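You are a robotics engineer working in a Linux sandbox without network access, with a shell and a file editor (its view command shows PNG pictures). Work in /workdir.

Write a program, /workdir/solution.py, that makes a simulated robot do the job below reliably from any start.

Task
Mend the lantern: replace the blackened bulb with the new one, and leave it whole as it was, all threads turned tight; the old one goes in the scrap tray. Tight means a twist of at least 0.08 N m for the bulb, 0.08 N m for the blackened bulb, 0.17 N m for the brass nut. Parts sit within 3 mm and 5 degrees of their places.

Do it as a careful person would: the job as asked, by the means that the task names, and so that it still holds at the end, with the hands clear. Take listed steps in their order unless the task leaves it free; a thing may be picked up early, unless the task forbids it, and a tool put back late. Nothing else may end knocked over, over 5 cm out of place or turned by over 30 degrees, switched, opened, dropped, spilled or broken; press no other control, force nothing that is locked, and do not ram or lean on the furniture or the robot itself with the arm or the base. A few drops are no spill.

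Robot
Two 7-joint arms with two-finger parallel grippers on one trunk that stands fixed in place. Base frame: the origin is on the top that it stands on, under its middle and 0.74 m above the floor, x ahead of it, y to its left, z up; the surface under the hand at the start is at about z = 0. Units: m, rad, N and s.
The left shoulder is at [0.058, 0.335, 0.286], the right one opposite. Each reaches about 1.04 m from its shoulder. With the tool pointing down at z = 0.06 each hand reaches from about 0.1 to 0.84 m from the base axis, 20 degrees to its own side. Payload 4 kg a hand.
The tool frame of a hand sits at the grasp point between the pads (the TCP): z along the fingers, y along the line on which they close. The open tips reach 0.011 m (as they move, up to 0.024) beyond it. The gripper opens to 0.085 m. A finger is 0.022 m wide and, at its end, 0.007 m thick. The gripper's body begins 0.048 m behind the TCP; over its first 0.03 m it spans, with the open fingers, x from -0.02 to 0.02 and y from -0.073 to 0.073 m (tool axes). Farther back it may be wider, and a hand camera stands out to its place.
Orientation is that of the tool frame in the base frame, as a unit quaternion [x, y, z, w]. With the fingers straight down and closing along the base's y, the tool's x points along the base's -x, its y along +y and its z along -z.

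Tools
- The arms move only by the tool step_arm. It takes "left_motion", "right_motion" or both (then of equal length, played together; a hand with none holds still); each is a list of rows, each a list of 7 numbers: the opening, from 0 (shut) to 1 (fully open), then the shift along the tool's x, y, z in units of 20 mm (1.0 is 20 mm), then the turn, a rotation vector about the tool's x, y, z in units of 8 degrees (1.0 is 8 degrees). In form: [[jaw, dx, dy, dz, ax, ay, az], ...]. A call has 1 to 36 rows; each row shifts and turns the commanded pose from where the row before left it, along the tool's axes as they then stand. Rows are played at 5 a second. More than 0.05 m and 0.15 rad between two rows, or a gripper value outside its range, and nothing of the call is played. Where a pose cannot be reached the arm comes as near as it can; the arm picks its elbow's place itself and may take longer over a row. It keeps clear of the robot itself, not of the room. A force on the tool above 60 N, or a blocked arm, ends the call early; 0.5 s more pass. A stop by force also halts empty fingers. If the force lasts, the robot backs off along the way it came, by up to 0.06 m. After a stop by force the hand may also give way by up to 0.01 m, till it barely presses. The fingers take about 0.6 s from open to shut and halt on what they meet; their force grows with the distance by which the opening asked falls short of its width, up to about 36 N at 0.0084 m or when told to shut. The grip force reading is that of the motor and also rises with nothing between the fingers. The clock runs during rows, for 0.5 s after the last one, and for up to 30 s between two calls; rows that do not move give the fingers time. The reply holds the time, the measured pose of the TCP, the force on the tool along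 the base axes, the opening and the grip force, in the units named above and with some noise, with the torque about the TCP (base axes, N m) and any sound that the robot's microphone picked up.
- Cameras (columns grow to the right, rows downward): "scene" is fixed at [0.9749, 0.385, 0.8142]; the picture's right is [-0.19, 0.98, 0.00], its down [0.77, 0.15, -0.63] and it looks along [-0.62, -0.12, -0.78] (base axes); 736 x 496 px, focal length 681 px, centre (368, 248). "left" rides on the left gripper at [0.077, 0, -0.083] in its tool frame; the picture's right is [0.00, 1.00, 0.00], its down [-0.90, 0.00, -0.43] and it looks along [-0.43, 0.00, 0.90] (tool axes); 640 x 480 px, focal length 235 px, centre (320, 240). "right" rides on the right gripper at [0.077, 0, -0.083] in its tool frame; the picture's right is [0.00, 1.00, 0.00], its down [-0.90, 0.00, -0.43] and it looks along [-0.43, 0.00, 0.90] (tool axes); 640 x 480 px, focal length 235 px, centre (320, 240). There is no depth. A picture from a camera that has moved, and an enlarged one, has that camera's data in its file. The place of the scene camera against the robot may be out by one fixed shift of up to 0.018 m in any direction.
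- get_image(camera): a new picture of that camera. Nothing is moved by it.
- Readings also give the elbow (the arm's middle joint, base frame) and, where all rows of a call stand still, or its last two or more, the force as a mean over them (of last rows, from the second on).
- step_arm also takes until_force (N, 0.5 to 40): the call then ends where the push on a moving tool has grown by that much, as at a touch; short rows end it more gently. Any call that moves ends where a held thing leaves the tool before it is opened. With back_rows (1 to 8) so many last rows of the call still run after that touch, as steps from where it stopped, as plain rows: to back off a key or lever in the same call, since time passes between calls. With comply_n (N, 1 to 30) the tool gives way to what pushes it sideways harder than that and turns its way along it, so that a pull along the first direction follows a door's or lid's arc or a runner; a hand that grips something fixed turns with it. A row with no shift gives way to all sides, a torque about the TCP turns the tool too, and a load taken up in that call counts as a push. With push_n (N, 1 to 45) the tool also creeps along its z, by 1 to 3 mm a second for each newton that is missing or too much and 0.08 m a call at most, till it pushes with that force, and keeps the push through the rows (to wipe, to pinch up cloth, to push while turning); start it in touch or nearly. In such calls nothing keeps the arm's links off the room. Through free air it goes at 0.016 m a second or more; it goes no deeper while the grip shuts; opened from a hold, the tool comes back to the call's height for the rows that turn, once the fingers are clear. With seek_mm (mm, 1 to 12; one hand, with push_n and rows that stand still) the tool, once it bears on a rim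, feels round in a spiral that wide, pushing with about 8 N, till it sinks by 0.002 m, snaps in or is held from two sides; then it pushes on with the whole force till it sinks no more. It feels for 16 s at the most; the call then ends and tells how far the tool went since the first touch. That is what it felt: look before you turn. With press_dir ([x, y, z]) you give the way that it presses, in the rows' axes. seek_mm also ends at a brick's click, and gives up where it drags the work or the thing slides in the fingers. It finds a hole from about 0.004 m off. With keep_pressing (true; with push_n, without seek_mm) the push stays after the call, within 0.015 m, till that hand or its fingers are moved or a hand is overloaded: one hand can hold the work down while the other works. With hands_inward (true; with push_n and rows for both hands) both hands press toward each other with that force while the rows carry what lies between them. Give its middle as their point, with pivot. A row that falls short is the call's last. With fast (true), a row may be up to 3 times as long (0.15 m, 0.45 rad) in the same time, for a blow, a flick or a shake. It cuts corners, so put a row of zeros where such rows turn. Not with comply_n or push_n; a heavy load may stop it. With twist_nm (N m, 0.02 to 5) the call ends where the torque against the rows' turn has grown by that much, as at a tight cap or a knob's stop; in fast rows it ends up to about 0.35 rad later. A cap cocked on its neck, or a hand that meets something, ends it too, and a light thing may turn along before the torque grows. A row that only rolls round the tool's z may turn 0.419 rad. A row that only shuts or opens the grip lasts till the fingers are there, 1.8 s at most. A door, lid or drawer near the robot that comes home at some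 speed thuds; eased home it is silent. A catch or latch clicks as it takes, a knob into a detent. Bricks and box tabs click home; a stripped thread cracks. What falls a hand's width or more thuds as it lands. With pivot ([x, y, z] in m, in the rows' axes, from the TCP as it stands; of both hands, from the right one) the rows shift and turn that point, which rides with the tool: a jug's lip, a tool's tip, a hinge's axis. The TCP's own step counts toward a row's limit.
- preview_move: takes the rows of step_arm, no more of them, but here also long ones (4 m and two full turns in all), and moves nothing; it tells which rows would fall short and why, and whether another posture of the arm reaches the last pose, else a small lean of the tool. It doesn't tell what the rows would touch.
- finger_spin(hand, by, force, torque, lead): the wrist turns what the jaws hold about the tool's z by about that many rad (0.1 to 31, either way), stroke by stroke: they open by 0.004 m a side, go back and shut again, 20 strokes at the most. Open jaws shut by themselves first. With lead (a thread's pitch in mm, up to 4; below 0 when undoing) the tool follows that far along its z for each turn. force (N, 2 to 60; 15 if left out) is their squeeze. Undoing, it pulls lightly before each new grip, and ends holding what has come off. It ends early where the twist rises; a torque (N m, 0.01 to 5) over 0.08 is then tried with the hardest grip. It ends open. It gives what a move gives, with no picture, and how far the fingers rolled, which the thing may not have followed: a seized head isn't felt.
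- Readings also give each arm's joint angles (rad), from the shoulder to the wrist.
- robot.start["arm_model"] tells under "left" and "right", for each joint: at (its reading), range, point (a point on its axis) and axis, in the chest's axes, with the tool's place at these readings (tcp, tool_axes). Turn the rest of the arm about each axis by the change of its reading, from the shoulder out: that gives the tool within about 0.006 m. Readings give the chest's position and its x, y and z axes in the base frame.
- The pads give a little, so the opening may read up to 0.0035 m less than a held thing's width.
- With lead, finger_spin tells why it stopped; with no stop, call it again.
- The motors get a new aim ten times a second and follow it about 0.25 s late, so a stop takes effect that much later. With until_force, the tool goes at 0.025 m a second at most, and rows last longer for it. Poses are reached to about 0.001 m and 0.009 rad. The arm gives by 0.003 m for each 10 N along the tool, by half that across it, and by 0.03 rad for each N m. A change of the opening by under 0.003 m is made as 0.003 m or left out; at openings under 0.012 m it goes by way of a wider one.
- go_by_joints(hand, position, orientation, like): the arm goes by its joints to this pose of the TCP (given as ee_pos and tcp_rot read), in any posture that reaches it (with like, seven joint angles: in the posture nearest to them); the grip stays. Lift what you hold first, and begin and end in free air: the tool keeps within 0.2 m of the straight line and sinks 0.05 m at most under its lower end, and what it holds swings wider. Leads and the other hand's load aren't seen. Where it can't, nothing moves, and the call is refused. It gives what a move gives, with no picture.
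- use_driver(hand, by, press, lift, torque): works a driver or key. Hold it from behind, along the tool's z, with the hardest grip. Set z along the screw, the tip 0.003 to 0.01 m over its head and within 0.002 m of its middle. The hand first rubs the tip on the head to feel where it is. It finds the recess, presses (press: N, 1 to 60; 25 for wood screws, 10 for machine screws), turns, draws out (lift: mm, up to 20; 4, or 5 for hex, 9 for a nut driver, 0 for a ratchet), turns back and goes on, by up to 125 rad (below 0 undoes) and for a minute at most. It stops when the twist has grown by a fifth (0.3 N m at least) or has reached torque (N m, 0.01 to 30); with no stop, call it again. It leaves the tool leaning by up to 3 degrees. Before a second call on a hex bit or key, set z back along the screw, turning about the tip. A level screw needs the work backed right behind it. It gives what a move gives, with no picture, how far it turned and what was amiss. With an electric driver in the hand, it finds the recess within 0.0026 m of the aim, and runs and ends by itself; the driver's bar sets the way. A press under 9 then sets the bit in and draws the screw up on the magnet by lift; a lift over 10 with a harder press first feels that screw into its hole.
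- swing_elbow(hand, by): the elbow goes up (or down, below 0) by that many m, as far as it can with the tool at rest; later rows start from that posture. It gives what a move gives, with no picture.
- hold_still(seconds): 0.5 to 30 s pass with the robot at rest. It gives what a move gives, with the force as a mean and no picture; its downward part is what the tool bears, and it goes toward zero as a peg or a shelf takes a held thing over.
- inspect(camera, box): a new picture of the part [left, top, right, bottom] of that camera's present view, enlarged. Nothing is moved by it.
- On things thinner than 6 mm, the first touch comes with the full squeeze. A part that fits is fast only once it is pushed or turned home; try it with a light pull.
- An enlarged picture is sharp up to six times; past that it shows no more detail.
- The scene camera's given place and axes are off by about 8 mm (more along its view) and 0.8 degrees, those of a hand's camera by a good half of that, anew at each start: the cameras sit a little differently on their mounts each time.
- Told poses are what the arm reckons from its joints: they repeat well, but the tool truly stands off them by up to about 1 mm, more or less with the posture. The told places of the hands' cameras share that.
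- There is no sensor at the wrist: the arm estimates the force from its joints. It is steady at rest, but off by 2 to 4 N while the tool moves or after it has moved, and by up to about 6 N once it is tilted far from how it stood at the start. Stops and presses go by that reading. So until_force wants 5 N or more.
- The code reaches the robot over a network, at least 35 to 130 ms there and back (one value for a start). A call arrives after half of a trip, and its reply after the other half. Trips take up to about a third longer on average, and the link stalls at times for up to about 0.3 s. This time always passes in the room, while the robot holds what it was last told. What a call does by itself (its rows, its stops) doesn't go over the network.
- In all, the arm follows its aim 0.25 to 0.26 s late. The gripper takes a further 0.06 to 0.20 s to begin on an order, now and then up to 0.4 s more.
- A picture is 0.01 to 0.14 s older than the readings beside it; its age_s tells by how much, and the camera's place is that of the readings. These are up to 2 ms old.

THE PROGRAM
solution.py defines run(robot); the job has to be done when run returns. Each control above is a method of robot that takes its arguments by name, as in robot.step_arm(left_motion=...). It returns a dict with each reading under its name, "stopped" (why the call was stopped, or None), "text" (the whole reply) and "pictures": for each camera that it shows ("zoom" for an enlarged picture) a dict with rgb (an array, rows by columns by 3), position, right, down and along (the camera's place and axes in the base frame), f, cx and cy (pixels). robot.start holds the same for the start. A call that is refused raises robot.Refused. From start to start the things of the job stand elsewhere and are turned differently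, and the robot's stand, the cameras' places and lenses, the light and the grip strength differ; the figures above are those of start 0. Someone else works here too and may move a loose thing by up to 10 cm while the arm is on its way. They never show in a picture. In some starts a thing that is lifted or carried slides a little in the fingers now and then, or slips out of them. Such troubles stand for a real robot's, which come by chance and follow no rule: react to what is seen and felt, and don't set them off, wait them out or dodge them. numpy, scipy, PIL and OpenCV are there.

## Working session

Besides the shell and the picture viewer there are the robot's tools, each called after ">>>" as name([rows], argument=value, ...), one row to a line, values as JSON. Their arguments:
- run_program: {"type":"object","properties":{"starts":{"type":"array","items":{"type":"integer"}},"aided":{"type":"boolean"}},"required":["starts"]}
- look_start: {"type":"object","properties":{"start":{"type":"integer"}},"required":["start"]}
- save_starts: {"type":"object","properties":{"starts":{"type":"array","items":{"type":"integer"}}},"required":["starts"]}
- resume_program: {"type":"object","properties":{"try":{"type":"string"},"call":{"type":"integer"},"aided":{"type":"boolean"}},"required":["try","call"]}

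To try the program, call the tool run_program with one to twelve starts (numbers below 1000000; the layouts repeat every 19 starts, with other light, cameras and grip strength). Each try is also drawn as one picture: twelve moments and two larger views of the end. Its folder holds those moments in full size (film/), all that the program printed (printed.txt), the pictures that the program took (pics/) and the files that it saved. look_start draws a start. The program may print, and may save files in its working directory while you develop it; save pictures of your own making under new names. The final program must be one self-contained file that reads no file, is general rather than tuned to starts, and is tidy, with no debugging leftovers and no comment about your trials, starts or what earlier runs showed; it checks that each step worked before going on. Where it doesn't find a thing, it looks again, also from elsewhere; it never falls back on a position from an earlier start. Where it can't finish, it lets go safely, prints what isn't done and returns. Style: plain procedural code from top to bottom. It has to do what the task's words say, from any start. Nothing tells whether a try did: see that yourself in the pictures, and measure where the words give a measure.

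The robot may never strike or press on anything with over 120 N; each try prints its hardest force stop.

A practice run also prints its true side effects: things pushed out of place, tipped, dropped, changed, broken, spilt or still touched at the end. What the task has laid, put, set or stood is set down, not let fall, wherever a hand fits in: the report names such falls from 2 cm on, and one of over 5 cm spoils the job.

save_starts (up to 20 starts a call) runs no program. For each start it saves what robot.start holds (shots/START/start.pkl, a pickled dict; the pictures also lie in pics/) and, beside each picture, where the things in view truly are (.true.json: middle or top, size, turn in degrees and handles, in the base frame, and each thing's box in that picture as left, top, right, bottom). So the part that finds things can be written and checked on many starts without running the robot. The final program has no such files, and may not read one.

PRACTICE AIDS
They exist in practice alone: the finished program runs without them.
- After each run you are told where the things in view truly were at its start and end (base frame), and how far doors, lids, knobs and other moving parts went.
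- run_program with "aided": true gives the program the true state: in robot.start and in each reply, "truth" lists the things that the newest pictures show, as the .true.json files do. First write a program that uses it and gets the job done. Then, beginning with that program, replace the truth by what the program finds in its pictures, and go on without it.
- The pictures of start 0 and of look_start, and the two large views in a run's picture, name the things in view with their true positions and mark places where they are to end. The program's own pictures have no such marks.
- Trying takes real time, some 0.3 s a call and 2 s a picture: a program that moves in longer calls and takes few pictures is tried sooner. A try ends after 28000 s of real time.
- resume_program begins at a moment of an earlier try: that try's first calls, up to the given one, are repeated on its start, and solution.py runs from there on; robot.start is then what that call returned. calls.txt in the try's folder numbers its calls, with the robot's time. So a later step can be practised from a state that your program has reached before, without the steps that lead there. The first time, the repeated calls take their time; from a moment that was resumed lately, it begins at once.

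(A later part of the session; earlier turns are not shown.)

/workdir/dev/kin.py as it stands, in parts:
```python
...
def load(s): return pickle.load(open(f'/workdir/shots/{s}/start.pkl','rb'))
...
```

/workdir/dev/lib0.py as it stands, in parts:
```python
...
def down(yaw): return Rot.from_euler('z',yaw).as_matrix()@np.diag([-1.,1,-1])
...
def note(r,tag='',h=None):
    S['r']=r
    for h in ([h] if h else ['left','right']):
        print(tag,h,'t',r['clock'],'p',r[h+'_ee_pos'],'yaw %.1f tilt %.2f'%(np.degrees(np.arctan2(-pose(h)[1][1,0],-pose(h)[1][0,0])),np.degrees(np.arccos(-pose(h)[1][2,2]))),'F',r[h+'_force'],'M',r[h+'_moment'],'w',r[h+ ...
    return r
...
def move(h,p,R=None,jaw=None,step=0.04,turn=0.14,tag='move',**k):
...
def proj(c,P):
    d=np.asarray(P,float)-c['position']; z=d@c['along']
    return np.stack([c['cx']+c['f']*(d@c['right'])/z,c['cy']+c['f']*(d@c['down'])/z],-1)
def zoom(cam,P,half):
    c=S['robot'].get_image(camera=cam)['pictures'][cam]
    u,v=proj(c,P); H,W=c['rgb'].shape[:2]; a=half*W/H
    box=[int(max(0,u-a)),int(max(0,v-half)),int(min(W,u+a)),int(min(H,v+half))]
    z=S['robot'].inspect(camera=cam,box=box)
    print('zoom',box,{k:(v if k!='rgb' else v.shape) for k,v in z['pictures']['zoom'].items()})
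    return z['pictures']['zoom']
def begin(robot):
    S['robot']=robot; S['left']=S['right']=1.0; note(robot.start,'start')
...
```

```bash
cd /workdir; cat > /tmp/b.py <<'E'
import pickle,numpy as np,cv2
out=pickle.load(open('runs/003_start16/grip.pkl','rb'))
ims=[]
for k,((p,R),c,w) in enumerate(out):
    # rectify on the plane through the tool axis facing the camera
    ax=R[:,0] if k<2 else R[:,1]
    s=2200
    U,V=np.meshgrid(np.arange(-0.13,0.13,1/s),np.arange(-0.22,0.04,1/s))
    P=p+U[...,None]*ax+V[...,None]*R[:,2]
    d=P-c['position']; z=d@c['along']
    mx=c['cx']+c['f']*(d@c['right'])/z; my=c['cy']+c['f']*(d@c['down'])/z
    im=cv2.remap(c['rgb'],mx.astype('f4'),my.astype('f4'),cv2.INTER_CUBIC)
    im=(255*(im/255.)**0.6).astype('u1')
    for u in np.arange(-0.12,0.13,0.02):
        x=int((u+0.13)*s); cv2.line(im,(x,0),(x,im.shape[0]),(255,0,0) if abs(u)<1e-6 else (0,120,255),1); cv2.putText(im,'%d'%round(u*1000),(x,12),0,0.35,(255,255,0))
    for v in np.arange(-0.2,0.04,0.02):
        y=int((v+0.22)*s); cv2.line(im,(0,y),(im.shape[1],y),(255,0,0) if abs(v)<1e-6 else (0,120,255),1); cv2.putText(im,'%d'%round(v*1000),(0,y),0,0.35,(255,255,0))
    ims.append(im)
M=np.vstack([np.hstack([ims[1],ims[2]]),np.hstack([ims[4],ims[5]])])
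cv2.imwrite('/tmp/g.png',M[...,::-1])
E
python3 /tmp/b.py; ls runs/003_start16/pics | tail -12; grep -v zoom runs/003_start16/printed.txt | cut -c1-200
```

```text
034_zoom.json
034_zoom.png
035_right.json
035_right.png
036_scene.json
036_scene.png
037_zoom.json
037_zoom.png
038_scene.json
038_scene.png
039_zoom.json
039_zoom.png
start left t 0.0 p [0.4582, -0.045, 0.382] yaw -0.0 tilt 0.11 F [-0.3, 0.0, 0.0] M [-0.06, -0.07, -0.03] w 0.0853 0.0 q [0.744, 0.6, -0.024, 0.782, 0.014, 1.758, 2.381] stop None ['scene', 'right', 'l
start right t 0.0 p [0.4417, -0.6444, 0.2998] yaw -0.0 tilt 0.00 F [0.0, 0.0, 0.0] M [0.01, 0.0, 0.0] w 0.0853 0.1 q [-0.489, 0.461, 0.335, 1.3, -0.148, 1.405, -2.327] stop None ['scene', 'right', 'le
move right t 1.2 p [0.4504, -0.6808, 0.2491] yaw 20.3 tilt 0.32 F [1.0, -1.4, 2.0] M [0.08, 0.38, -0.02] w 0.0853 0.1 q [-0.586, 0.564, 0.258, 1.286, -0.14, 1.316, -1.944] stop None []
hold right t 2.8 p [0.4502, -0.6805, 0.2496] yaw 20.2 tilt 0.26 F [1.5, -1.4, 1.4] M [0.02, 0.34, 0.01] w 0.0853 0.1 q [-0.585, 0.56, 0.258, 1.29, -0.14, 1.314, -1.948] stop None []
move right t 4.3 p [0.4494, -0.679, 0.25] yaw 20.1 tilt 0.41 F [0.6, 1.4, -0.8] M [-0.12, 0.28, -0.1] w 0.0255 0.1 q [-0.585, 0.548, 0.258, 1.309, -0.141, 1.295, -1.944] stop None []
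hold right t 5.8 p [0.4494, -0.679, 0.2499] yaw 20.1 tilt 0.41 F [0.6, 1.6, -0.8] M [-0.14, 0.27, -0.1] w 0.0255 0.0 q [-0.585, 0.548, 0.258, 1.309, -0.141, 1.295, -1.944] stop None []
move right t 9.1 p [0.4512, -0.6803, 0.25] yaw 110.5 tilt 0.11 F [0.9, 1.4, -1.4] M [-0.01, 0.06, -0.16] w 0.0252 0.1 q [-0.796, 0.564, -0.112, 1.278, 0.063, 1.307, -0.527] stop None []
hold right t 10.6 p [0.4512, -0.6803, 0.25] yaw 110.4 tilt 0.11 F [1.0, 1.3, -1.5] M [0.0, 0.06, -0.16] w 0.0252 0.0 q [-0.796, 0.562, -0.11, 1.278, 0.061, 1.307, -0.531] stop None []
move right t 12.1 p [0.4501, -0.6808, 0.25] yaw 110.4 tilt 0.11 F [1.4, 2.0, -0.8] M [-0.26, 0.14, -0.05] w 0.0343 0.0 q [-0.798, 0.562, -0.11, 1.279, 0.061, 1.306, -0.529] stop None []
hold right t 13.7 p [0.4501, -0.6808, 0.2499] yaw 110.4 tilt 0.11 F [1.6, 1.9, -0.9] M [-0.24, 0.16, -0.05] w 0.0343 0.1 q [-0.798, 0.562, -0.11, 1.279, 0.061, 1.306, -0.529] stop None []
move right t 15.2 p [0.4494, -0.6794, 0.2503] yaw 109.8 tilt 0.23 F [0.1, 0.5, 0.2] M [0.09, 0.13, -0.05] w 0.0645 0.2 q [-0.796, 0.559, -0.108, 1.285, 0.059, 1.306, -0.538] stop None []
hold right t 16.8 p [0.4494, -0.6794, 0.2503] yaw 109.8 tilt 0.11 F [0.1, 0.5, 0.2] M [0.1, 0.13, -0.05] w 0.0645 0.1 q [-0.796, 0.559, -0.108, 1.285, 0.059, 1.306, -0.538] stop None []
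move right t 18.3 p [0.4497, -0.6804, 0.2501] yaw 110.3 tilt 0.23 F [0.7, -0.2, 0.4] M [0.33, 0.11, -0.09] w 0.0853 0.2 q [-0.798, 0.562, -0.11, 1.281, 0.061, 1.307, -0.529] stop None []
hold right t 19.9 p [0.4497, -0.6804, 0.2502] yaw 110.3 tilt 0.23 F [0.7, -0.2, 0.4] M [0.33, 0.12, -0.09] w 0.0853 0.1 q [-0.798, 0.56, -0.11, 1.281, 0.061, 1.307, -0.529] stop None []
move right t 21.4 p [0.4506, -0.6798, 0.2495] yaw 110.4 tilt 0.58 F [1.2, 1.9, 0.3] M [-0.17, 0.09, 0.02] w 0.0 27.1 q [-0.799, 0.553, -0.11, 1.297, 0.058, 1.286, -0.529] stop None []
hold right t 22.9 p [0.4506, -0.6798, 0.2496] yaw 110.4 tilt 0.58 F [1.2, 1.7, 0.4] M [-0.15, 0.09, 0.02] w 0.0 27.1 q [-0.799, 0.553, -0.11, 1.297, 0.058, 1.286, -0.529] stop None []
```

View /tmp/g.png

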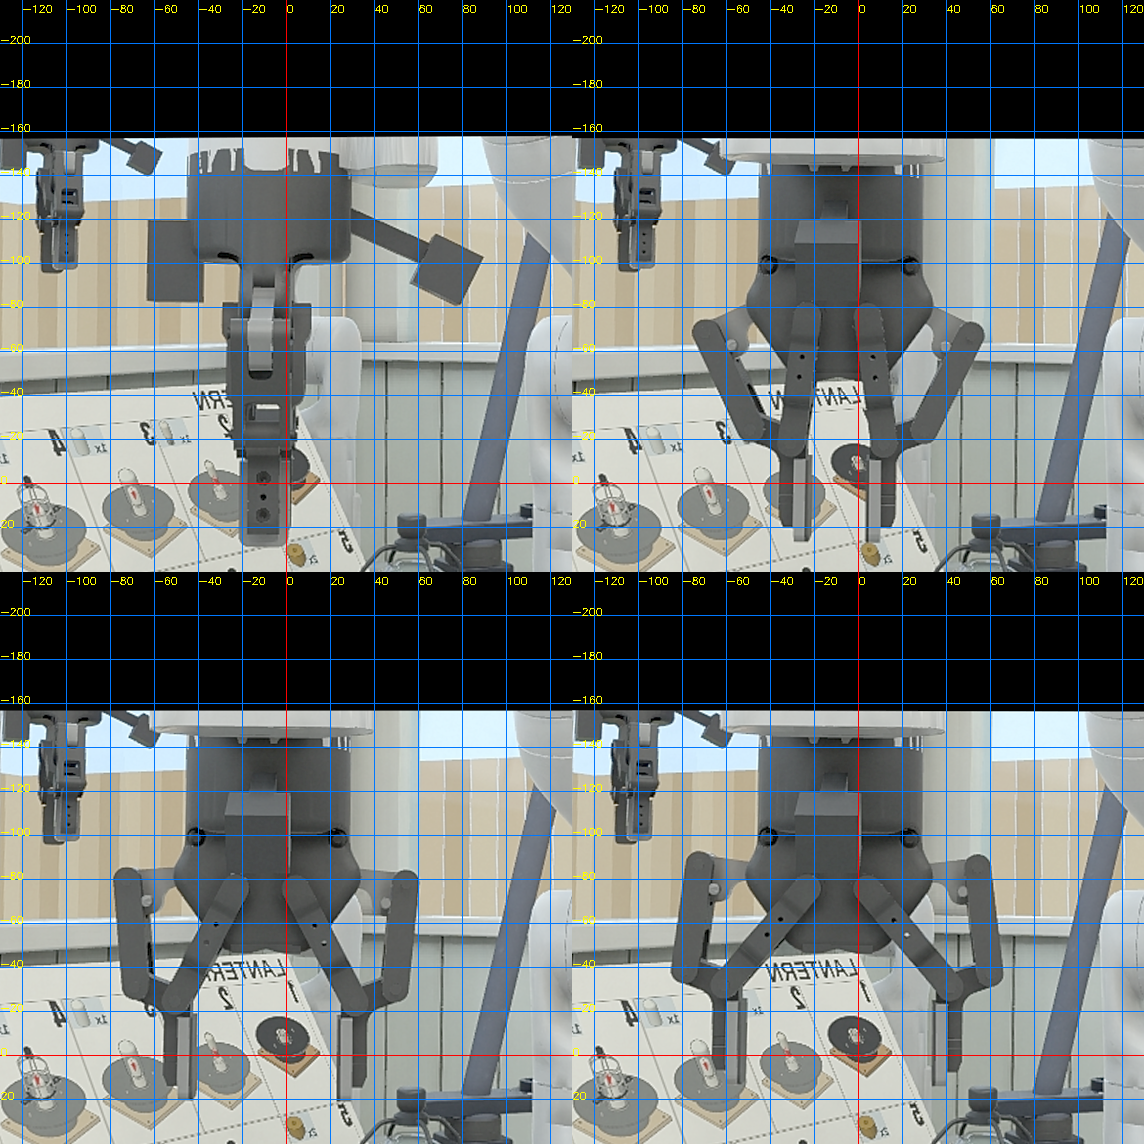

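View /workdir/runs/003_start16/pics/037_zoom.png

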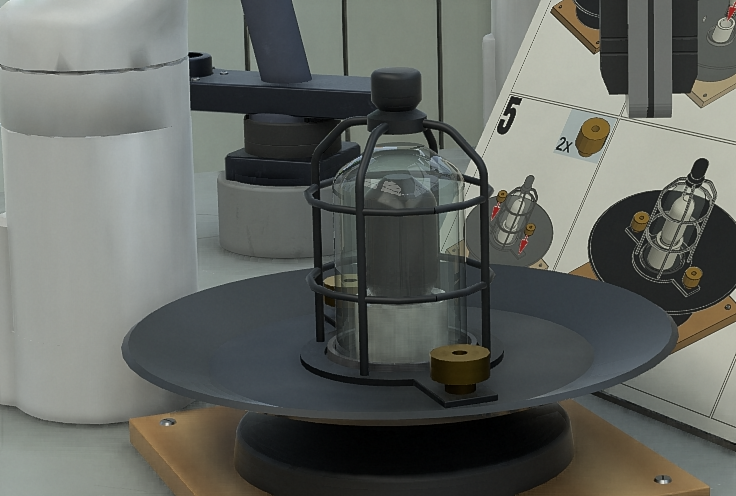

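View /workdir/runs/003_start16/pics/039_zoom.png

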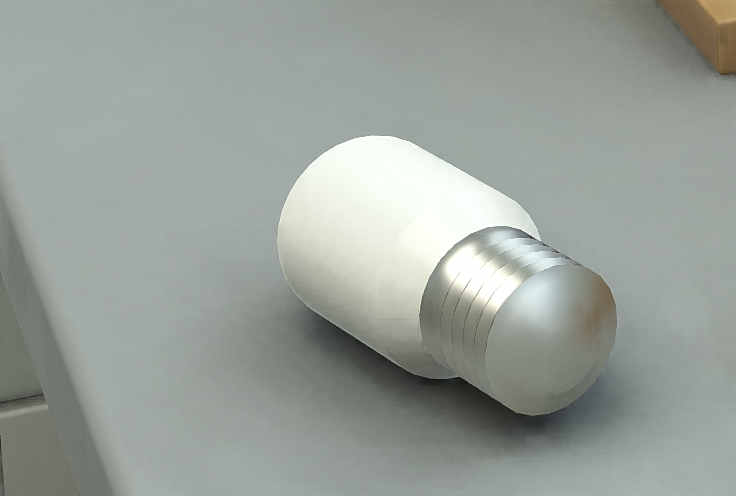

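```bash
cd /workdir; cat > /tmp/e1.py <<'E'
def run(robot):
    begin(robot)
    N=np.array([0.2937,-0.4357,0.088]); R=down(np.radians(135))
    move('right',N+[0.05,-0.05,0.2],down(np.radians(70)))
    move('right',N+[0,0,0.13],R,0.45)
    for k in range(3): note(robot.step_arm(right_motion=[[0.45,0,0,0,0,0,0]]),'zero','right')
    for k in range(6): note(robot.step_arm(right_motion=[[0.45,0.015,0,0,0,0,0]]),'+x.3','right')
    for k in range(6): note(robot.step_arm(right_motion=[[0.45,-0.015,0,0,0,0,0]]),'-x.3','right')
    for k in range(4): note(robot.step_arm(right_motion=[[0.45,0,0.015,0,0,0,0]]),'+y.3','right')
    for k in range(4): note(robot.step_arm(right_motion=[[0.45,0,-0.015,0,0,0,0]]),'-y.3','right')
    move('right',N+[0,0,0.03],R,0.45,step=0.02,until_force=8)
    move('right',N,R,0.45,step=0.01,until_force=8)
    zoom('right',N+[0,0,-0.015],60)
    zoom('scene',N+[0,0,0.04],80)
    t=time.time()
    r=note(robot.finger_spin(hand='right',by=-3,lead=-1),'spin','right'); print(time.time()-t); print(r['text']); print(r.keys())
    zoom('right',N+[0,0,-0.015],60)
    r=zoom('scene',N+[0,0,0.04],80)
    print(robot.get_image(camera='scene')['truth'])
E
cat dev/lib0.py /tmp/e1.py > solution.py
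```

```text
(no output)
```

>>> run_program(starts=[16], aided=true)

```text
start 16: the program ran to its end; ended at 64 s after 37 calls; force stops 0; side effects: lantern cage is still touched; picture: runs/004_start16/film.png
truly, at the start (base frame, m): glass globe middle [0.247, -0.389, 0.103], turned -45.0 degrees; wire cage middle [0.247, -0.389, 0.12], turned -45.0 degrees; bulb middle [0.26, -0.656, 0.016], turned -124.0 degrees; brass nut middle [0.201, -0.342, 0.067], turned -45.0 degrees; brass nut middle [0.294, -0.436, 0.067], turned -45.0 degrees; blackened bulb middle [0.247, -0.389, 0.098], turned -45.0 degrees; scrap tray top [0.538, -0.536, 0.004], turned 126.0 degrees; bulb block middle [0.364, -0.611, 0.012], turned -54.0 degrees; scrap tray middle [0.538, -0.536, 0.015], turned -54.0 degrees; leaflet middle [0.374, -0.194, 0.133], turned -34.0 degrees
truly, at the end (base frame, m): glass globe middle [0.247, -0.389, 0.103], turned -45.0 degrees; wire cage middle [0.247, -0.389, 0.12], turned -45.0 degrees; bulb middle [0.26, -0.656, 0.016], turned -124.0 degrees; brass nut middle [0.201, -0.342, 0.067], turned -45.0 degrees; brass nut middle [0.294, -0.436, 0.067], turned 104.0 degrees; blackened bulb middle [0.247, -0.389, 0.098], turned -45.0 degrees; scrap tray top [0.538, -0.536, 0.004], turned 126.0 degrees; bulb block middle [0.364, -0.611, 0.012], turned -54.0 degrees; leaflet middle [0.374, -0.194, 0.133], turned -34.0 degrees; scrap tray middle [0.538, -0.536, 0.015], turned -54.0 degrees
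 [0.0, 0.0, 1.0]]
fingers rolled: -2.286
strokes: 4
stopped: it turns too hard, or the strokes slip, at about 1.57 N m
dict_keys(['stopped', 'text', 'clock', 'left_ee_pos', 'left_tcp_rot', 'left_force', 'left_mean force', 'left_moment', 'left_gripper_width', 'left_finger_force', 'left_joint angles', 'left_elbow', 'right_ee_pos', 'right_tcp_rot', 'right_force', 'right_mean force', 'right_moment', 'right_gripper_width', 'right_finger_force', 'right_joint angles', 'right_elbow', 'chest position', 'chest axes', 'fingers rolled', 'strokes', 'truth', 'pictures'])
zoom [239, 235, 399, 355] {'position': array([ 0.3774, -0.4415,  0.1702]), 'right': array([-0.0706, -0.9975,  0.0016]), 'down': array([-0.8846,  0.0634,  0.4619]), 'along': array([-0.4609,  0.0312, -0.8869]), 'f': 938.3, 'cx': 324.0, 'cy': 20.0, 'age_s': 0.021, 'rgb': (480, 640, 3)}
zoom [218, 186, 455, 346] {'position': array([ 0.6198, -1.2091,  0.3275]), 'right': array([0.9385, 0.3452, 0.    ]), 'down': array([ 0.0709, -0.1926, -0.9787]), 'along': array([-0.3379,  0.9185, -0.2053]), 'f': 2112.3, 'cx': 465.6, 'cy': 192.2, 'age_s': 0.031, 'rgb': (496, 736, 3)}
[{'name': 'glass globe', 'centre': [0.247, -0.389, 0.103], 'size': [0.058, 0.058, 0.094], 'yaw': -45.0, 'tilt': 0, 'foot_top_z': [0.056, 0.15]}, {'name': 'wire cage', 'centre': [0.247, -0.389, 0.12], 'size': [0.156, 0.09, 0.128], 'yaw': -45.0, 'tilt': 0, 'foot_top_z': [0.056, 0.184]}, {'name': 'bulb', 'centre': [0.26, -0.656, 0.016], 'size': [0.033, 0.033, 0.079], 'yaw': -124.0, 'tilt': 91, 'foot_top_z': [-0.003, 0.036]}, {'name': 'brass nut', 'centre': [0.201, -0.342, 0.067], 'size': [0.025, 0.024, 0.016], 'yaw': -45.0, 'tilt': 0, 'foot_top_z': [0.059, 0.075]}, {'name': 'brass nut', 'centre': [0.294, -0.436, 0.067], 'size': [0.025, 0.024, 0.016], 'yaw': 104.0,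 'tilt': 0, 'foot_top_z': [0.059, 0.075]}, {'name': 'blackened bulb', 'centre': [0.247, -0.389, 0.098], 'size': [0.033, 0.033, 0.079], 'yaw': -45.0, 'tilt': 0, 'foot_top_z': [0.058, 0.137]}, {'name': 'scrap tray', 'top': [0.538, -0.536, 0.004], 'size': [0.148, 0.108], 'yaw': 126.0}, {'name': 'bulb block', 'centre': [0.364, -0.611, 0.012], 'size': [0.07, 0.07, 0.024], 'yaw': -54.0, 'tilt': 0, 'foot_top_z': [0.0, 0.024]}, {'name': 'leaflet', 'centre': [0.374, -0.194, 0.133], 'size': [0.42, 0.193, 0.265], 'yaw': -34.0, 'tilt': 0, 'foot_top_z': [0.0, 0.265]}, {'name': 'scrap tray', 'centre': [0.538, -0.536, 0.015], 'size': [0.16, 0.12, 0.03], 'yaw': -54.0, 'tilt': 0, 'foot_top_z': [0.0, 0.03]}]
```

```bash
cd /workdir; d=$(ls -d runs/* | tail -1); grep -v '^zoom' $d/printed.txt | cut -c1-220; ls $d/pics | grep zoom.png
```

```text
start left t 0.0 p [0.4582, -0.045, 0.382] yaw -0.0 tilt 0.11 F [-0.3, 0.0, 0.0] M [-0.06, -0.07, -0.03] w 0.0853 0.0 q [0.744, 0.6, -0.024, 0.782, 0.014, 1.758, 2.381] stop None ['scene', 'right', 'left']
start right t 0.0 p [0.4417, -0.6444, 0.2998] yaw -0.0 tilt 0.00 F [0.0, 0.0, 0.0] M [0.01, 0.0, 0.0] w 0.0853 0.1 q [-0.489, 0.461, 0.335, 1.3, -0.148, 1.405, -2.327] stop None ['scene', 'right', 'left']
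move right t 2.5 p [0.3432, -0.4859, 0.2877] yaw 70.0 tilt 0.16 F [1.1, 1.3, 1.5] M [0.02, 0.02, 0.04] w 0.0853 0.1 q [-0.414, 0.065, 0.103, 1.859, -0.009, 1.218, -1.4] stop None []
move right t 4.9 p [0.2937, -0.4357, 0.218] yaw 135.0 tilt 0.23 F [0.7, 1.0, 1.5] M [-0.03, 0.29, 0.09] w 0.038 0.0 q [-0.384, -0.007, 0.04, 2.183, 0.005, 0.965, -0.365] stop None []
zero right t 5.7 p [0.2941, -0.4357, 0.2176] yaw 135.0 tilt 0.23 F [2.1, 1.6, 1.1] M [-0.18, 0.46, 0.03] w 0.038 0.1 q [-0.384, -0.005, 0.04, 2.183, 0.005, 0.963, -0.367] stop None []
zero right t 6.5 p [0.2941, -0.4357, 0.2176] yaw 135.0 tilt 0.23 F [2.2, 1.6, 1.1] M [-0.18, 0.46, 0.03] w 0.038 0.0 q [-0.384, -0.005, 0.04, 2.183, 0.005, 0.963, -0.367] stop None []
zero right t 7.2 p [0.2941, -0.4357, 0.2176] yaw 135.0 tilt 0.23 F [2.2, 1.7, 1.1] M [-0.19, 0.47, 0.03] w 0.038 0.0 q [-0.384, -0.005, 0.04, 2.183, 0.005, 0.963, -0.367] stop None []
+x.3 right t 8.0 p [0.2941, -0.4357, 0.2176] yaw 135.0 tilt 0.23 F [2.1, 1.6, 1.2] M [-0.18, 0.45, 0.02] w 0.038 0.1 q [-0.384, -0.005, 0.04, 2.183, 0.005, 0.963, -0.367] stop None []
+x.3 right t 8.8 p [0.2941, -0.4357, 0.2176] yaw 135.0 tilt 0.23 F [2.1, 1.7, 1.1] M [-0.19, 0.45, 0.03] w 0.038 0.0 q [-0.384, -0.005, 0.04, 2.183, 0.005, 0.963, -0.367] stop None []
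+x.3 right t 9.6 p [0.2945, -0.4368, 0.2177] yaw 135.0 tilt 0.23 F [2.9, 2.0, 0.2] M [-0.12, 0.62, -0.02] w 0.038 0.0 q [-0.386, -0.003, 0.042, 2.182, 0.005, 0.963, -0.365] stop None []
+x.3 right t 10.3 p [0.2954, -0.4363, 0.2177] yaw 135.0 tilt 0.23 F [2.4, 1.9, -0.6] M [-0.13, 0.41, -0.11] w 0.038 0.0 q [-0.384, -0.002, 0.04, 2.18, 0.005, 0.963, -0.367] stop None []
+x.3 right t 11.1 p [0.2952, -0.4364, 0.2176] yaw 135.0 tilt 0.23 F [2.3, 1.9, -0.6] M [-0.13, 0.4, -0.11] w 0.038 0.1 q [-0.384, -0.002, 0.04, 2.18, 0.005, 0.963, -0.367] stop None []
+x.3 right t 11.9 p [0.2958, -0.4372, 0.2177] yaw 135.0 tilt 0.23 F [0.8, 0.8, 0.0] M [-0.11, 0.15, -0.1] w 0.038 0.0 q [-0.386, 0.0, 0.042, 2.178, 0.005, 0.963, -0.363] stop None []
-x.3 right t 12.7 p [0.2957, -0.4371, 0.2176] yaw 135.0 tilt 0.23 F [0.9, 1.0, 0.0] M [-0.14, 0.16, -0.1] w 0.038 0.1 q [-0.386, 0.0, 0.042, 2.178, 0.005, 0.962, -0.363] stop None []
-x.3 right t 13.4 p [0.2952, -0.4362, 0.2173] yaw 135.0 tilt 0.23 F [0.5, 1.7, 0.5] M [-0.17, 0.14, -0.02] w 0.038 0.0 q [-0.384, -0.002, 0.04, 2.18, 0.005, 0.962, -0.367] stop None []
-x.3 right t 14.2 p [0.2953, -0.4363, 0.2174] yaw 135.0 tilt 0.23 F [0.5, 1.7, 0.5] M [-0.17, 0.14, -0.02] w 0.038 0.0 q [-0.384, -0.002, 0.04, 2.18, 0.005, 0.962, -0.367] stop None []
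-x.3 right t 15.0 p [0.2953, -0.4363, 0.2173] yaw 135.0 tilt 0.23 F [0.5, 1.6, 0.5] M [-0.17, 0.14, -0.01] w 0.038 0.1 q [-0.384, -0.002, 0.04, 2.18, 0.005, 0.962, -0.367] stop None []
-x.3 right t 15.7 p [0.2938, -0.4356, 0.2174] yaw 135.0 tilt 0.23 F [1.7, 0.5, -0.9] M [0.16, 0.16, -0.02] w 0.038 0.1 q [-0.384, -0.005, 0.04, 2.183, 0.005, 0.962, -0.367] stop None []
-x.3 right t 16.5 p [0.2939, -0.4357, 0.2174] yaw 135.0 tilt 0.23 F [1.7, 0.5, -1.1] M [0.16, 0.18, -0.03] w 0.038 0.1 q [-0.384, -0.005, 0.04, 2.183, 0.005, 0.962, -0.367] stop None []
+y.3 right t 17.3 p [0.2939, -0.4357, 0.2174] yaw 135.0 tilt 0.23 F [1.6, 0.5, -1.1] M [0.17, 0.16, -0.02] w 0.038 0.0 q [-0.384, -0.005, 0.04, 2.183, 0.005, 0.962, -0.367] stop None []
+y.3 right t 18.1 p [0.2939, -0.4357, 0.2174] yaw 135.0 tilt 0.23 F [1.7, 0.5, -1.1] M [0.16, 0.18, -0.02] w 0.038 0.2 q [-0.384, -0.005, 0.04, 2.183, 0.005, 0.962, -0.367] stop None []
+y.3 right t 18.8 p [0.2939, -0.4357, 0.2174] yaw 135.0 tilt 0.23 F [1.7, 0.4, -1.1] M [0.17, 0.18, -0.03] w 0.038 0.0 q [-0.384, -0.005, 0.04, 2.183, 0.005, 0.962, -0.367] stop None []
+y.3 right t 19.6 p [0.2932, -0.437, 0.2174] yaw 135.0 tilt 0.23 F [1.5, 1.1, -1.1] M [0.12, 0.08, 0.05] w 0.038 0.0 q [-0.386, -0.005, 0.044, 2.183, 0.005, 0.962, -0.361] stop None []
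-y.3 right t 20.4 p [0.2933, -0.437, 0.2175] yaw 135.0 tilt 0.23 F [1.7, 1.1, -1.0] M [0.12, 0.09, 0.05] w 0.038 0.2 q [-0.386, -0.005, 0.044, 2.183, 0.005, 0.962, -0.361] stop None []
-y.3 right t 21.1 p [0.2941, -0.4355, 0.2174] yaw 135.0 tilt 0.23 F [1.1, 1.7, -0.5] M [0.01, 0.09, -0.06] w 0.038 0.1 q [-0.382, -0.005, 0.04, 2.183, 0.007, 0.962, -0.367] stop None []
-y.3 right t 21.9 p [0.294, -0.4356, 0.2174] yaw 135.0 tilt 0.23 F [1.1, 1.7, -0.4] M [0.01, 0.1, -0.06] w 0.038 0.0 q [-0.384, -0.005, 0.04, 2.183, 0.005, 0.962, -0.367] stop None []
-y.3 right t 22.7 p [0.2941, -0.4356, 0.2174] yaw 135.0 tilt 0.23 F [1.1, 1.5, -0.5] M [0.02, 0.09, -0.06] w 0.038 0.0 q [-0.384, -0.005, 0.04, 2.183, 0.005, 0.962, -0.367] stop None []
move right t 27.3 p [0.2932, -0.4355, 0.1187] yaw 135.0 tilt 0.34 F [-0.2, 0.7, 0.9] M [-0.12, 0.05, -0.1] w 0.038 0.0 q [-0.386, 0.22, 0.045, 2.374, -0.01, 0.55, -0.349] stop None []
move right t 29.1 p [0.2942, -0.4356, 0.0875] yaw 135.0 tilt 0.26 F [1.8, 1.0, 0.6] M [0.0, 0.42, -0.13] w 0.038 0.1 q [-0.408, 0.318, 0.033, 2.416, -0.038, 0.407, -0.311] stop None []
spin right t 63.6 p [0.298, -0.4363, 0.0904] yaw 176.0 tilt 2.06 F [3.3, -0.6, 1.1] M [0.19, 0.51, -0.09] w 0.0356 0.0 q [-0.497, 0.335, -0.11, 2.367, 0.108, 0.476, 0.227] stop it turns too hard, or the strokes slip, at 
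93.15432858467102
clock: 63.6
left_ee_pos: [0.4582, -0.045, 0.3819]
left_tcp_rot: [0.0, 1.0, 0.0, 0.001]
left_force: [-0.1, 0.1, 0.2]
left_mean force: [-0.18, 0.21, 0.21]
left_moment: [-0.08, -0.06, -0.07]
left_gripper_width: 0.0853
left_finger_force: 0.0
left_joint angles: [0.744, 0.6, -0.024, 0.784, 0.016, 1.756, 2.381]
left_elbow: [0.239, 0.1729, 0.633]
right_ee_pos: [0.298, -0.4363, 0.0904]
right_tcp_rot: [0.999, -0.035, -0.018, 0.0]
right_force: [3.3, -0.6, 1.1]
right_mean force: [3.42, 0.0, 0.6]
right_moment: [0.19, 0.51, -0.09]
right_gripper_width: 0.0356
right_finger_force: 0.0
right_joint angles: [-0.497, 0.335, -0.11, 2.367, 0.108, 0.476, 0.227]
right_elbow: [0.1779, -0.3999, 0.6831]
chest position: [-0.0001, 0.0, 0.2858]
chest axes: [[1.0, 0.0, 0.0], [0.0, 1.0, 0.0], [0.0, 0.0, 1.0]]
fingers rolled: -2.286
strokes: 4
stopped: it turns too hard, or the strokes slip, at about 1.57 N m
dict_keys(['stopped', 'text', 'clock', 'left_ee_pos', 'left_tcp_rot', 'left_force', 'left_mean force', 'left_moment', 'left_gripper_width', 'left_finger_force', 'left_joint angles', 'left_elbow', 'right_ee_pos', 'right_t
[{'name': 'glass globe', 'centre': [0.247, -0.389, 0.103], 'size': [0.058, 0.058, 0.094], 'yaw': -45.0, 'tilt': 0, 'foot_top_z': [0.056, 0.15]}, {'name': 'wire cage', 'centre': [0.247, -0.389, 0.12], 'size': [0.156, 0.09
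034_zoom.png
036_zoom.png
040_zoom.png
042_zoom.png
```

```bash
cd /workdir; cat > dev/mont.py <<'E'
import sys
from PIL import Image, ImageDraw
out,cols,w=sys.argv[1],int(sys.argv[2]),int(sys.argv[3]); fs=sys.argv[4:]
ims=[]
for f in fs:
    im=Image.open(f).convert('RGB'); im=im.resize((w,int(im.height*w/im.width)),Image.LANCZOS); ImageDraw.Draw(im).text((3,3),'/'.join(f.split('/')[-3:]).replace('/pics/',' ')[-40:],fill=(255,255,0)); ims.append(im)
h=max(i.height for i in ims)
M=Image.new('RGB',(cols*w,h*((len(ims)+cols-1)//cols)))
for i,im in enumerate(ims): M.paste(im,(i%cols*w,i//cols*h))
M.save(out)
E
python3 dev/mont.py /tmp/m.png 2 640 runs/004_start16/pics/*zoom.png
```

```text
(no output)
```

View /tmp/m.png

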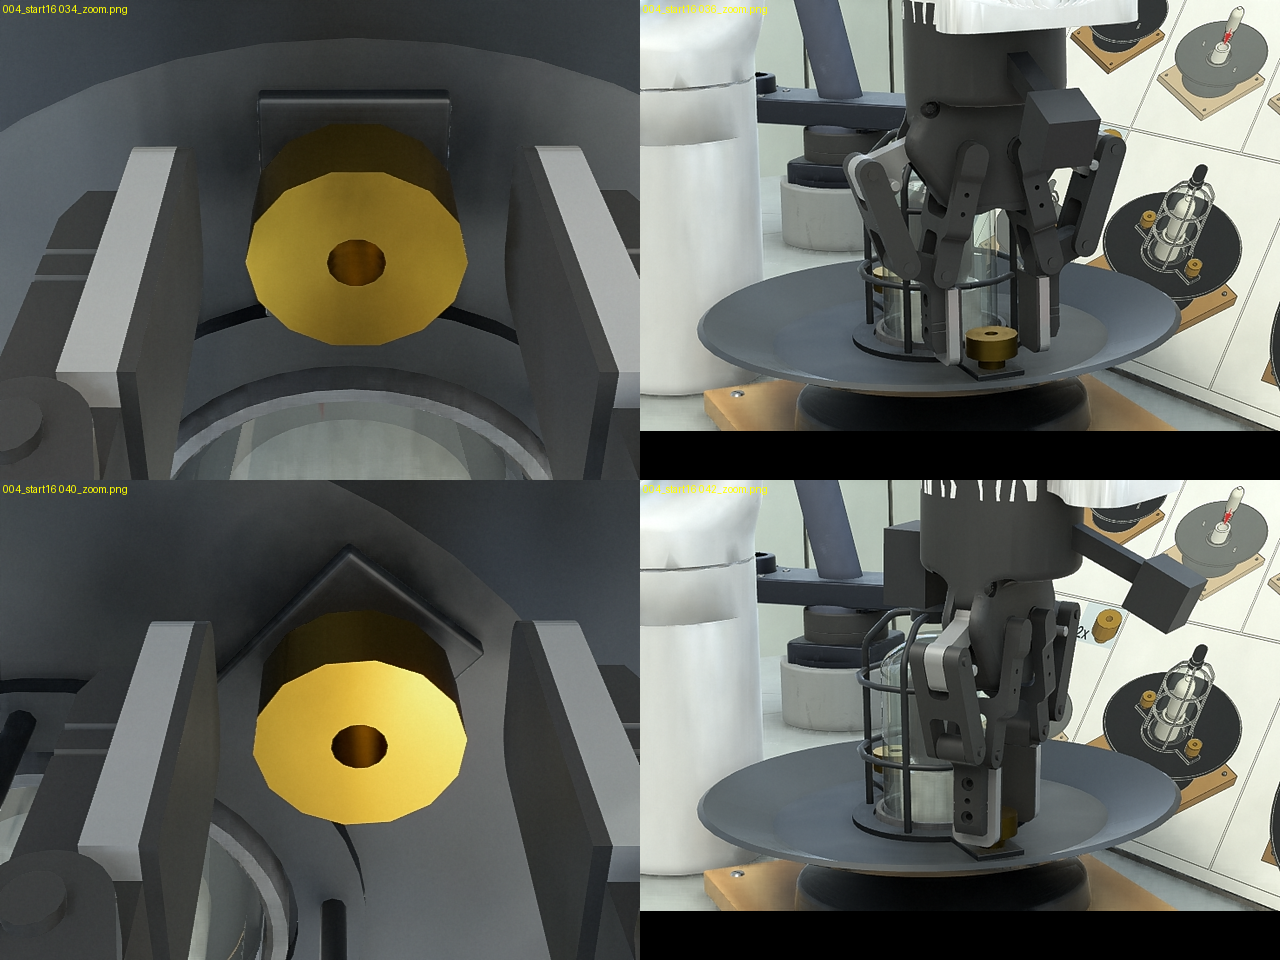

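```bash
cd /workdir; cat > dev/util.py <<'E'
import json,numpy as np,cv2
def pic(f):
    f=f.replace('.png','')
    c={k:(np.array(v) if isinstance(v,list) else v) for k,v in json.load(open(f+'.json')).items()}
    c['rgb']=cv2.imread(f+'.png')[...,::-1].copy(); return c
def proj(c,P):
    d=np.asarray(P,float)-c['position']; z=d@c['along']
    return np.stack([c['cx']+c['f']*(d@c['right'])/z,c['cy']+c['f']*(d@c['down'])/z],-1)
def rect(c,o,a,b,ur,vr,s,grid=0.01,gamma=0.7):
    U,V=np.meshgrid(np.arange(ur[0],ur[1],1/s),np.arange(vr[1],vr[0],-1/s))
    m=proj(c,np.asarray(o)+U[...,None]*np.asarray(a)+V[...,None]*np.asarray(b)).astype('f4')-0.5
    im=cv2.remap(c['rgb'],m[...,0],m[...,1],cv2.INTER_CUBIC)
    im=(255*(im/255.)**gamma).astype('u1'); g=im.copy()
    if grid:
        for u in np.arange(np.ceil(ur[0]/grid)*grid,ur[1],grid):
            x=int((u-ur[0])*s); cv2.line(g,(x,0),(x,im.shape[0]),(255,0,0) if abs(u)<1e-6 else (0,160,255),1)
        for v in np.arange(np.ceil(vr[0]/grid)*grid,vr[1],grid):
            y=int((vr[1]-v)*s); cv2.line(g,(0,y),(im.shape[1],y),(255,0,0) if abs(v)<1e-6 else (0,160,255),1)
        im=cv2.addWeighted(im,.65,g,.35,0)
        for u in np.arange(np.ceil(ur[0]/grid)*grid,ur[1],grid): cv2.putText(im,'%d'%round(u*1000),(int((u-ur[0])*s),12),0,0.35,(255,255,0))
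        for v in np.arange(np.ceil(vr[0]/grid)*grid,vr[1],grid): cv2.putText(im,'%d'%round(v*1000),(0,int((vr[1]-v)*s)),0,0.35,(255,255,0))
    return im
def save(f,im): cv2.imwrite(f,im[...,::-1])
E
cat > /tmp/b.py <<'E'
import sys; sys.path.insert(0,'/workdir/dev')
from util import *
c=pic('runs/003_start16/pics/037_zoom.png')
L=np.array([0.2475,-0.3889,0])
# shift so that the knob top lands where it is seen
K=L+[0,0,0.184]; uv=proj(c,K); d=(K-c['position'])@c['along']
c['position']=c['position']-( (396.5-uv[0])*c['right']+(71-uv[1])*c['down'])*d/c['f']
a=np.cross([0,0,1],c['position']-L); a/=np.linalg.norm(a)
save('/tmp/g.png',rect(c,L,a,[0,0,1],(-0.135,0.135),(0.02,0.195),4500))
E
python3 /tmp/b.py
```

```text
(no output)
```

View /tmp/g.png

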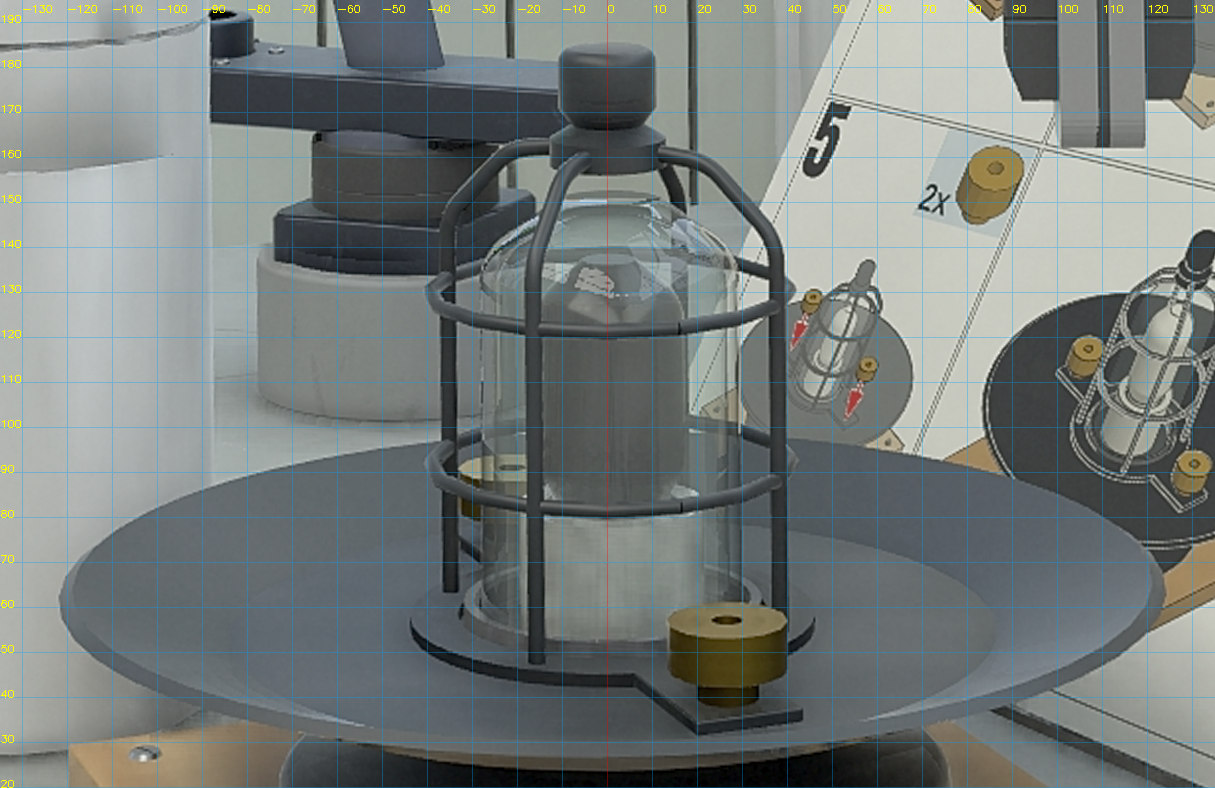

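```bash
cd /workdir; cat > dev/lib1.py <<'E'
import time
import numpy as np, cv2
from scipy.spatial.transform import Rotation as Rot
np.set_printoptions(precision=4,suppress=True,linewidth=160)
S={}; CMD={}; JAW={}
D=np.radians
def down(yaw): return Rot.from_euler('z',yaw).as_matrix()@np.diag([-1.,1,-1])
def pose(h): return np.array(S['r'][h+'_ee_pos']),Rot.from_quat(S['r'][h+'_tcp_rot']).as_matrix()
def yaw_of(R): return np.arctan2(-R[0,1],R[1,1])
def note(r,tag='',h=None,names=()):
    S['r']=r
    for h in ([h] if h else ['left','right']):
        p,R=pose(h)
        s='%s %s t%.1f p%s yaw %.1f tilt %.1f F%s M%s w%.4f %.0f'%(tag,h[0],r['clock'],r[h+'_ee_pos'],np.degrees(yaw_of(R)),np.degrees(np.arccos(min(1,-R[2,2]))),r[h+'_force'],r[h+'_moment'],r[h+'_gripper_width'],r[h+'_finger_force'])
        if S.get('q'): s+=' q%s'%r[h+'_joint angles']
        if r['stopped']: s+=' STOP '+r['stopped']
        ex=[l for l in r['text'].split('\n') if not l.startswith(('left_','right_','chest','clock','stopped','left joints','right joints'))]
        if ex: s+=' '+'|'.join(ex)
        for n in S.get('watch',()):
            s+=' '+str([(t.get('centre'),t['yaw'],t.get('tilt')) for t in r.get('truth',[]) if t['name']==n])
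        print(s)
    return r
def play(h,rows,tag='rows',**k):
    rows=[[float(x) for x in r] for r in rows]
    for i in range(0,len(rows),36):
        part=rows[i:i+36]
        r=note(S['robot'].step_arm(**{h+'_motion':part},**k),tag,h)
        p,R=CMD[h]
        for w in part:
            p=p+R@np.array(w[1:4])*0.02; R=R@Rot.from_rotvec(np.array(w[4:])*D(8)).as_matrix()
        CMD[h]=(p,R); JAW[h]=part[-1][0]*0.085
        if r['stopped'] or 'push_n' in k or 'comply_n' in k:
            CMD[h]=pose(h)
            if r['stopped']: break
    return r
def move(h,p,R=None,jaw=None,step=0.04,turn=0.14,tag='move',spin=0,**k):
    p0,R0=CMD[h]; p=np.array(p,float)
    if R is None: R=R0
    if jaw is None: jaw=JAW[h]
    Z=Rot.from_euler('z',spin).as_matrix()
    rv=Rot.from_matrix(R0.T@Z.T@R).as_rotvec()
    n=int(max(1,np.ceil(np.linalg.norm(p-p0)/step),np.ceil((np.linalg.norm(rv)+abs(spin))/turn)))
    rows=[];Ra=R0
    for i in range(1,n+1):
        Rb=Rot.from_euler('z',spin*i/n).as_matrix()@R0@Rot.from_rotvec(rv*i/n).as_matrix()
        rows.append([min(1,jaw/0.085),*(Ra.T@(p-p0)/n/0.02),*(Rot.from_matrix(Ra.T@Rb).as_rotvec()/D(8))]); Ra=Rb
    return play(h,rows,tag,**k)
def by(h,d,**k): return move(h,CMD[h][0]+np.array(d),**k)
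def grip(h,w,n=1): return play(h,[[min(1,w/0.085),0,0,0,0,0,0]]*n,'grip')
def proj(c,P):
    d=np.asarray(P,float)-c['position']; z=d@c['along']
    return np.stack([c['cx']+c['f']*(d@c['right'])/z,c['cy']+c['f']*(d@c['down'])/z],-1)
def cam(name):
    if name=='scene':
        if 'scene' not in S: S['scene']=S['robot'].get_image(camera='scene')['pictures']['scene']
        return S['scene']
    p,R=pose(name)
    return dict(position=p+R@[0.077,0,-0.083],right=R[:,1],down=R@[-0.9028,0,-0.43],along=R@[-0.43,0,0.9028],f=234.6,cx=320,cy=240)
def zoom(name,P,half):
    c=cam(name); u,v=proj(c,P); H,W=2*c['cy'],2*c['cx']; a=half*W/H
    u=np.clip(u,a,W-a); v=np.clip(v,half,H-half)
    z=S['robot'].inspect(camera=name,box=[int(u-a),int(v-half),int(u+a),int(v+half)])
    return z['pictures']['zoom']
def begin(robot):
    S['robot']=robot; note(robot.start,'start')
    for h in ['left','right']: CMD[h]=pose(h); JAW[h]=robot.start[h+'_gripper_width']
def truth(name,r=None):
    return [x for x in (r or S['r'])['truth'] if x['name']==name]
def strokes(h,n,sign,amp,wo,wc,rise=0,**k):
    m=int(np.ceil(amp/0.418)); a=sign*amp/m/D(8); z=-rise/m/0.02
    one=[[wc/.085,0,0,0,0,0,0]]+[[wc/.085,0,0,z,0,0,a]]*m+[[wo/.085,0,0,0,0,0,0]]+[[wo/.085,0,0,0,0,0,-a]]*m
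    return play(h,one*n,'strokes',**k)
E
cat > /tmp/e1.py <<'E'
def run(robot):
    begin(robot); S['watch']=['brass nut']; h='right'
    N=np.array([0.2941,-0.4356,0.089]); y=D(135)
    move(h,N+[0,0,0.15],down(y),0.034)
    move(h,N,down(y),step=0.015)
    zoom(h,N+[0,0,-0.015],50)
    move(h,N,down(y-D(23.9)),turn=0.14)
    t=time.time()
    strokes(h,1,-1,D(47.8),0.032,0.018); print(time.time()-t)
    zoom(h,N+[0,0,-0.015],50)
    for k in range(6):
        t=time.time()
        strokes(h,5,-1,D(47.8),0.032,0.018,0.00015); print(time.time()-t)
        zoom(h,N+[0,0,-0.015],50)
        grip(h,0.018)
        p=CMD[h][0].copy()
        r=by(h,[0,0,0.004],tag='pull',step=0.002,until_force=8)
        if not r['stopped'] and r[h+'_force'][2]>-6: break
        move(h,p); grip(h,0.032)
    zoom(h,N+[0,0,-0.015],50)
    move(h,CMD[h][0]+[0,0,0.02],down(y),step=0.005,until_force=8)
    zoom(h,N+[0,0,-0.015],50)
    zoom('scene',N,42)
E
cat dev/lib1.py /tmp/e1.py > solution.py
cat > dev/last.sh <<'E'
d=$(ls -d /workdir/runs/* | tail -1); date; echo $d; cut -c1-${1:-260} $d/printed.txt; ls $d/pics | grep -c png
E
```

```text
(no output)
```

>>> run_program(starts=[16], aided=true)

```text
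start 16: the program ran to its end; ended at 110 s after 47 calls; force stops 0; side effects: none; picture: runs/005_start16/film.png
truly, at the start (base frame, m): glass globe middle [0.247, -0.389, 0.103], turned -45.0 degrees; wire cage middle [0.247, -0.389, 0.12], turned -45.0 degrees; bulb middle [0.26, -0.656, 0.016], turned -124.0 degrees; brass nut middle [0.201, -0.342, 0.067], turned -45.0 degrees; brass nut middle [0.294, -0.436, 0.067], turned -45.0 degrees; blackened bulb middle [0.247, -0.389, 0.098], turned -45.0 degrees; scrap tray top [0.538, -0.536, 0.004], turned 126.0 degrees; bulb block middle [0.364, -0.611, 0.012], turned -54.0 degrees; scrap tray middle [0.538, -0.536, 0.015], turned -54.0 degrees; leaflet middle [0.374, -0.194, 0.133], turned -34.0 degrees
truly, at the end (base frame, m): glass globe middle [0.247, -0.389, 0.103], turned -45.0 degrees; wire cage middle [0.247, -0.389, 0.12], turned -45.0 degrees; bulb middle [0.26, -0.656, 0.016], turned -124.0 degrees; brass nut middle [0.201, -0.342, 0.067], turned -45.0 degrees; brass nut middle [0.294, -0.436, 0.07], turned 112.0 degrees; blackened bulb middle [0.247, -0.389, 0.098], turned -45.0 degrees; scrap tray top [0.538, -0.536, 0.004], turned 126.0 degrees; bulb block middle [0.364, -0.611, 0.012], turned -54.0 degrees; leaflet middle [0.374, -0.194, 0.133], turned -34.0 degrees; scrap tray middle [0.538, -0.536, 0.015], turned -54.0 degrees
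111.0 tilt 0.1 F[1.1, 0.6, -0.1] M[0.01, 0.27, -0.1] w0.0320 0 [([0.201, -0.342, 0.067], -45.0, 0), ([0.294, -0.436, 0.069], 95.0, 0)]
strokes r t86.6 p[0.2938, -0.4354, 0.0931] yaw 110.8 tilt 0.1 F[1.8, 1.0, 0.7] M[-0.07, 0.31, 0.0] w0.0320 0 [([0.201, -0.342, 0.067], -45.0, 0), ([0.294, -0.436, 0.07], -66.0, 0)]
27.732401609420776
grip r t88.3 p[0.2941, -0.4355, 0.0933] yaw 111.1 tilt 0.1 F[1.5, 1.0, 0.4] M[-0.04, 0.22, 0.06] w0.0239 23 [([0.201, -0.342, 0.067], -45.0, 0), ([0.294, -0.436, 0.07], -66.0, 0)]
pull r t89.7 p[0.2941, -0.4355, 0.0933] yaw 111.1 tilt 0.1 F[1.4, 1.1, 0.5] M[-0.05, 0.21, 0.06] w0.0239 23 STOP stopped in row 3 (right hand): the force on the tool changed by as much as was asked; the commanded pose now lies on the row's line, as far along as the tool got [([0.201, -0.342, 0.067], -45.0, 0), ([0.294, -0.436, 0.07], -66.0, 0)]
move r t90.4 p[0.2941, -0.4355, 0.0933] yaw 111.1 tilt 0.1 F[1.6, 1.1, 0.3] M[-0.04, 0.24, 0.06] w0.0239 24 [([0.201, -0.342, 0.067], -45.0, 0), ([0.294, -0.436, 0.07], -66.0, 0)]
grip r t91.4 p[0.2941, -0.4355, 0.0933] yaw 111.1 tilt 0.1 F[1.5, 1.0, 0.4] M[-0.05, 0.21, 0.04] w0.0320 0 [([0.201, -0.342, 0.067], -45.0, 0), ([0.294, -0.436, 0.07], -66.0, 0)]
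strokes r t103.3 p[0.2939, -0.4358, 0.0939] yaw 110.8 tilt 0.3 F[1.6, -0.1, -0.8] M[0.15, 0.28, -0.09] w0.0320 0 [([0.201, -0.342, 0.067], -45.0, 0), ([0.294, -0.436, 0.07], 113.0, 0)]
27.872949838638306
grip r t105.2 p[0.2943, -0.4357, 0.0939] yaw 111.1 tilt 0.1 F[2.4, 1.0, -0.1] M[0.26, 0.26, -0.08] w0.0239 23 [([0.201, -0.342, 0.067], -45.0, 0), ([0.294, -0.436, 0.07], 112.0, 0)]
pull r t106.5 p[0.2943, -0.4357, 0.0939] yaw 111.1 tilt 0.1 F[0.2, -0.5, 0.0] M[0.23, 0.29, -0.07] w0.0239 23 STOP stopped in row 3 (right hand): the force on the tool changed by as much as was asked; the commanded pose now lies on the row's line, as far along as the tool got [([0.201, -0.342, 0.067], -45.0, 0), ([0.294, -0.436, 0.07], 112.0, 0)]
move r t107.3 p[0.2943, -0.4357, 0.0939] yaw 111.1 tilt 0.1 F[2.3, 1.2, -0.1] M[0.24, 0.28, -0.08] w0.0239 23 [([0.201, -0.342, 0.067], -45.0, 0), ([0.294, -0.436, 0.07], 112.0, 0)]
grip r t108.3 p[0.2937, -0.4359, 0.0938] yaw 111.1 tilt 0.1 F[0.9, 0.5, 0.5] M[0.08, 0.34, -0.19] w0.0320 0 [([0.201, -0.342, 0.067], -45.0, 0), ([0.294, -0.436, 0.07], 112.0, 0)]
move r t109.9 p[0.2932, -0.4353, 0.1143] yaw 135.1 tilt 0.3 F[1.2, 1.4, -0.2] M[-0.14, 0.29, -0.24] w0.0320 0 [([0.201, -0.342, 0.067], -45.0, 0), ([0.294, -0.436, 0.07], 112.0, 0)]
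```

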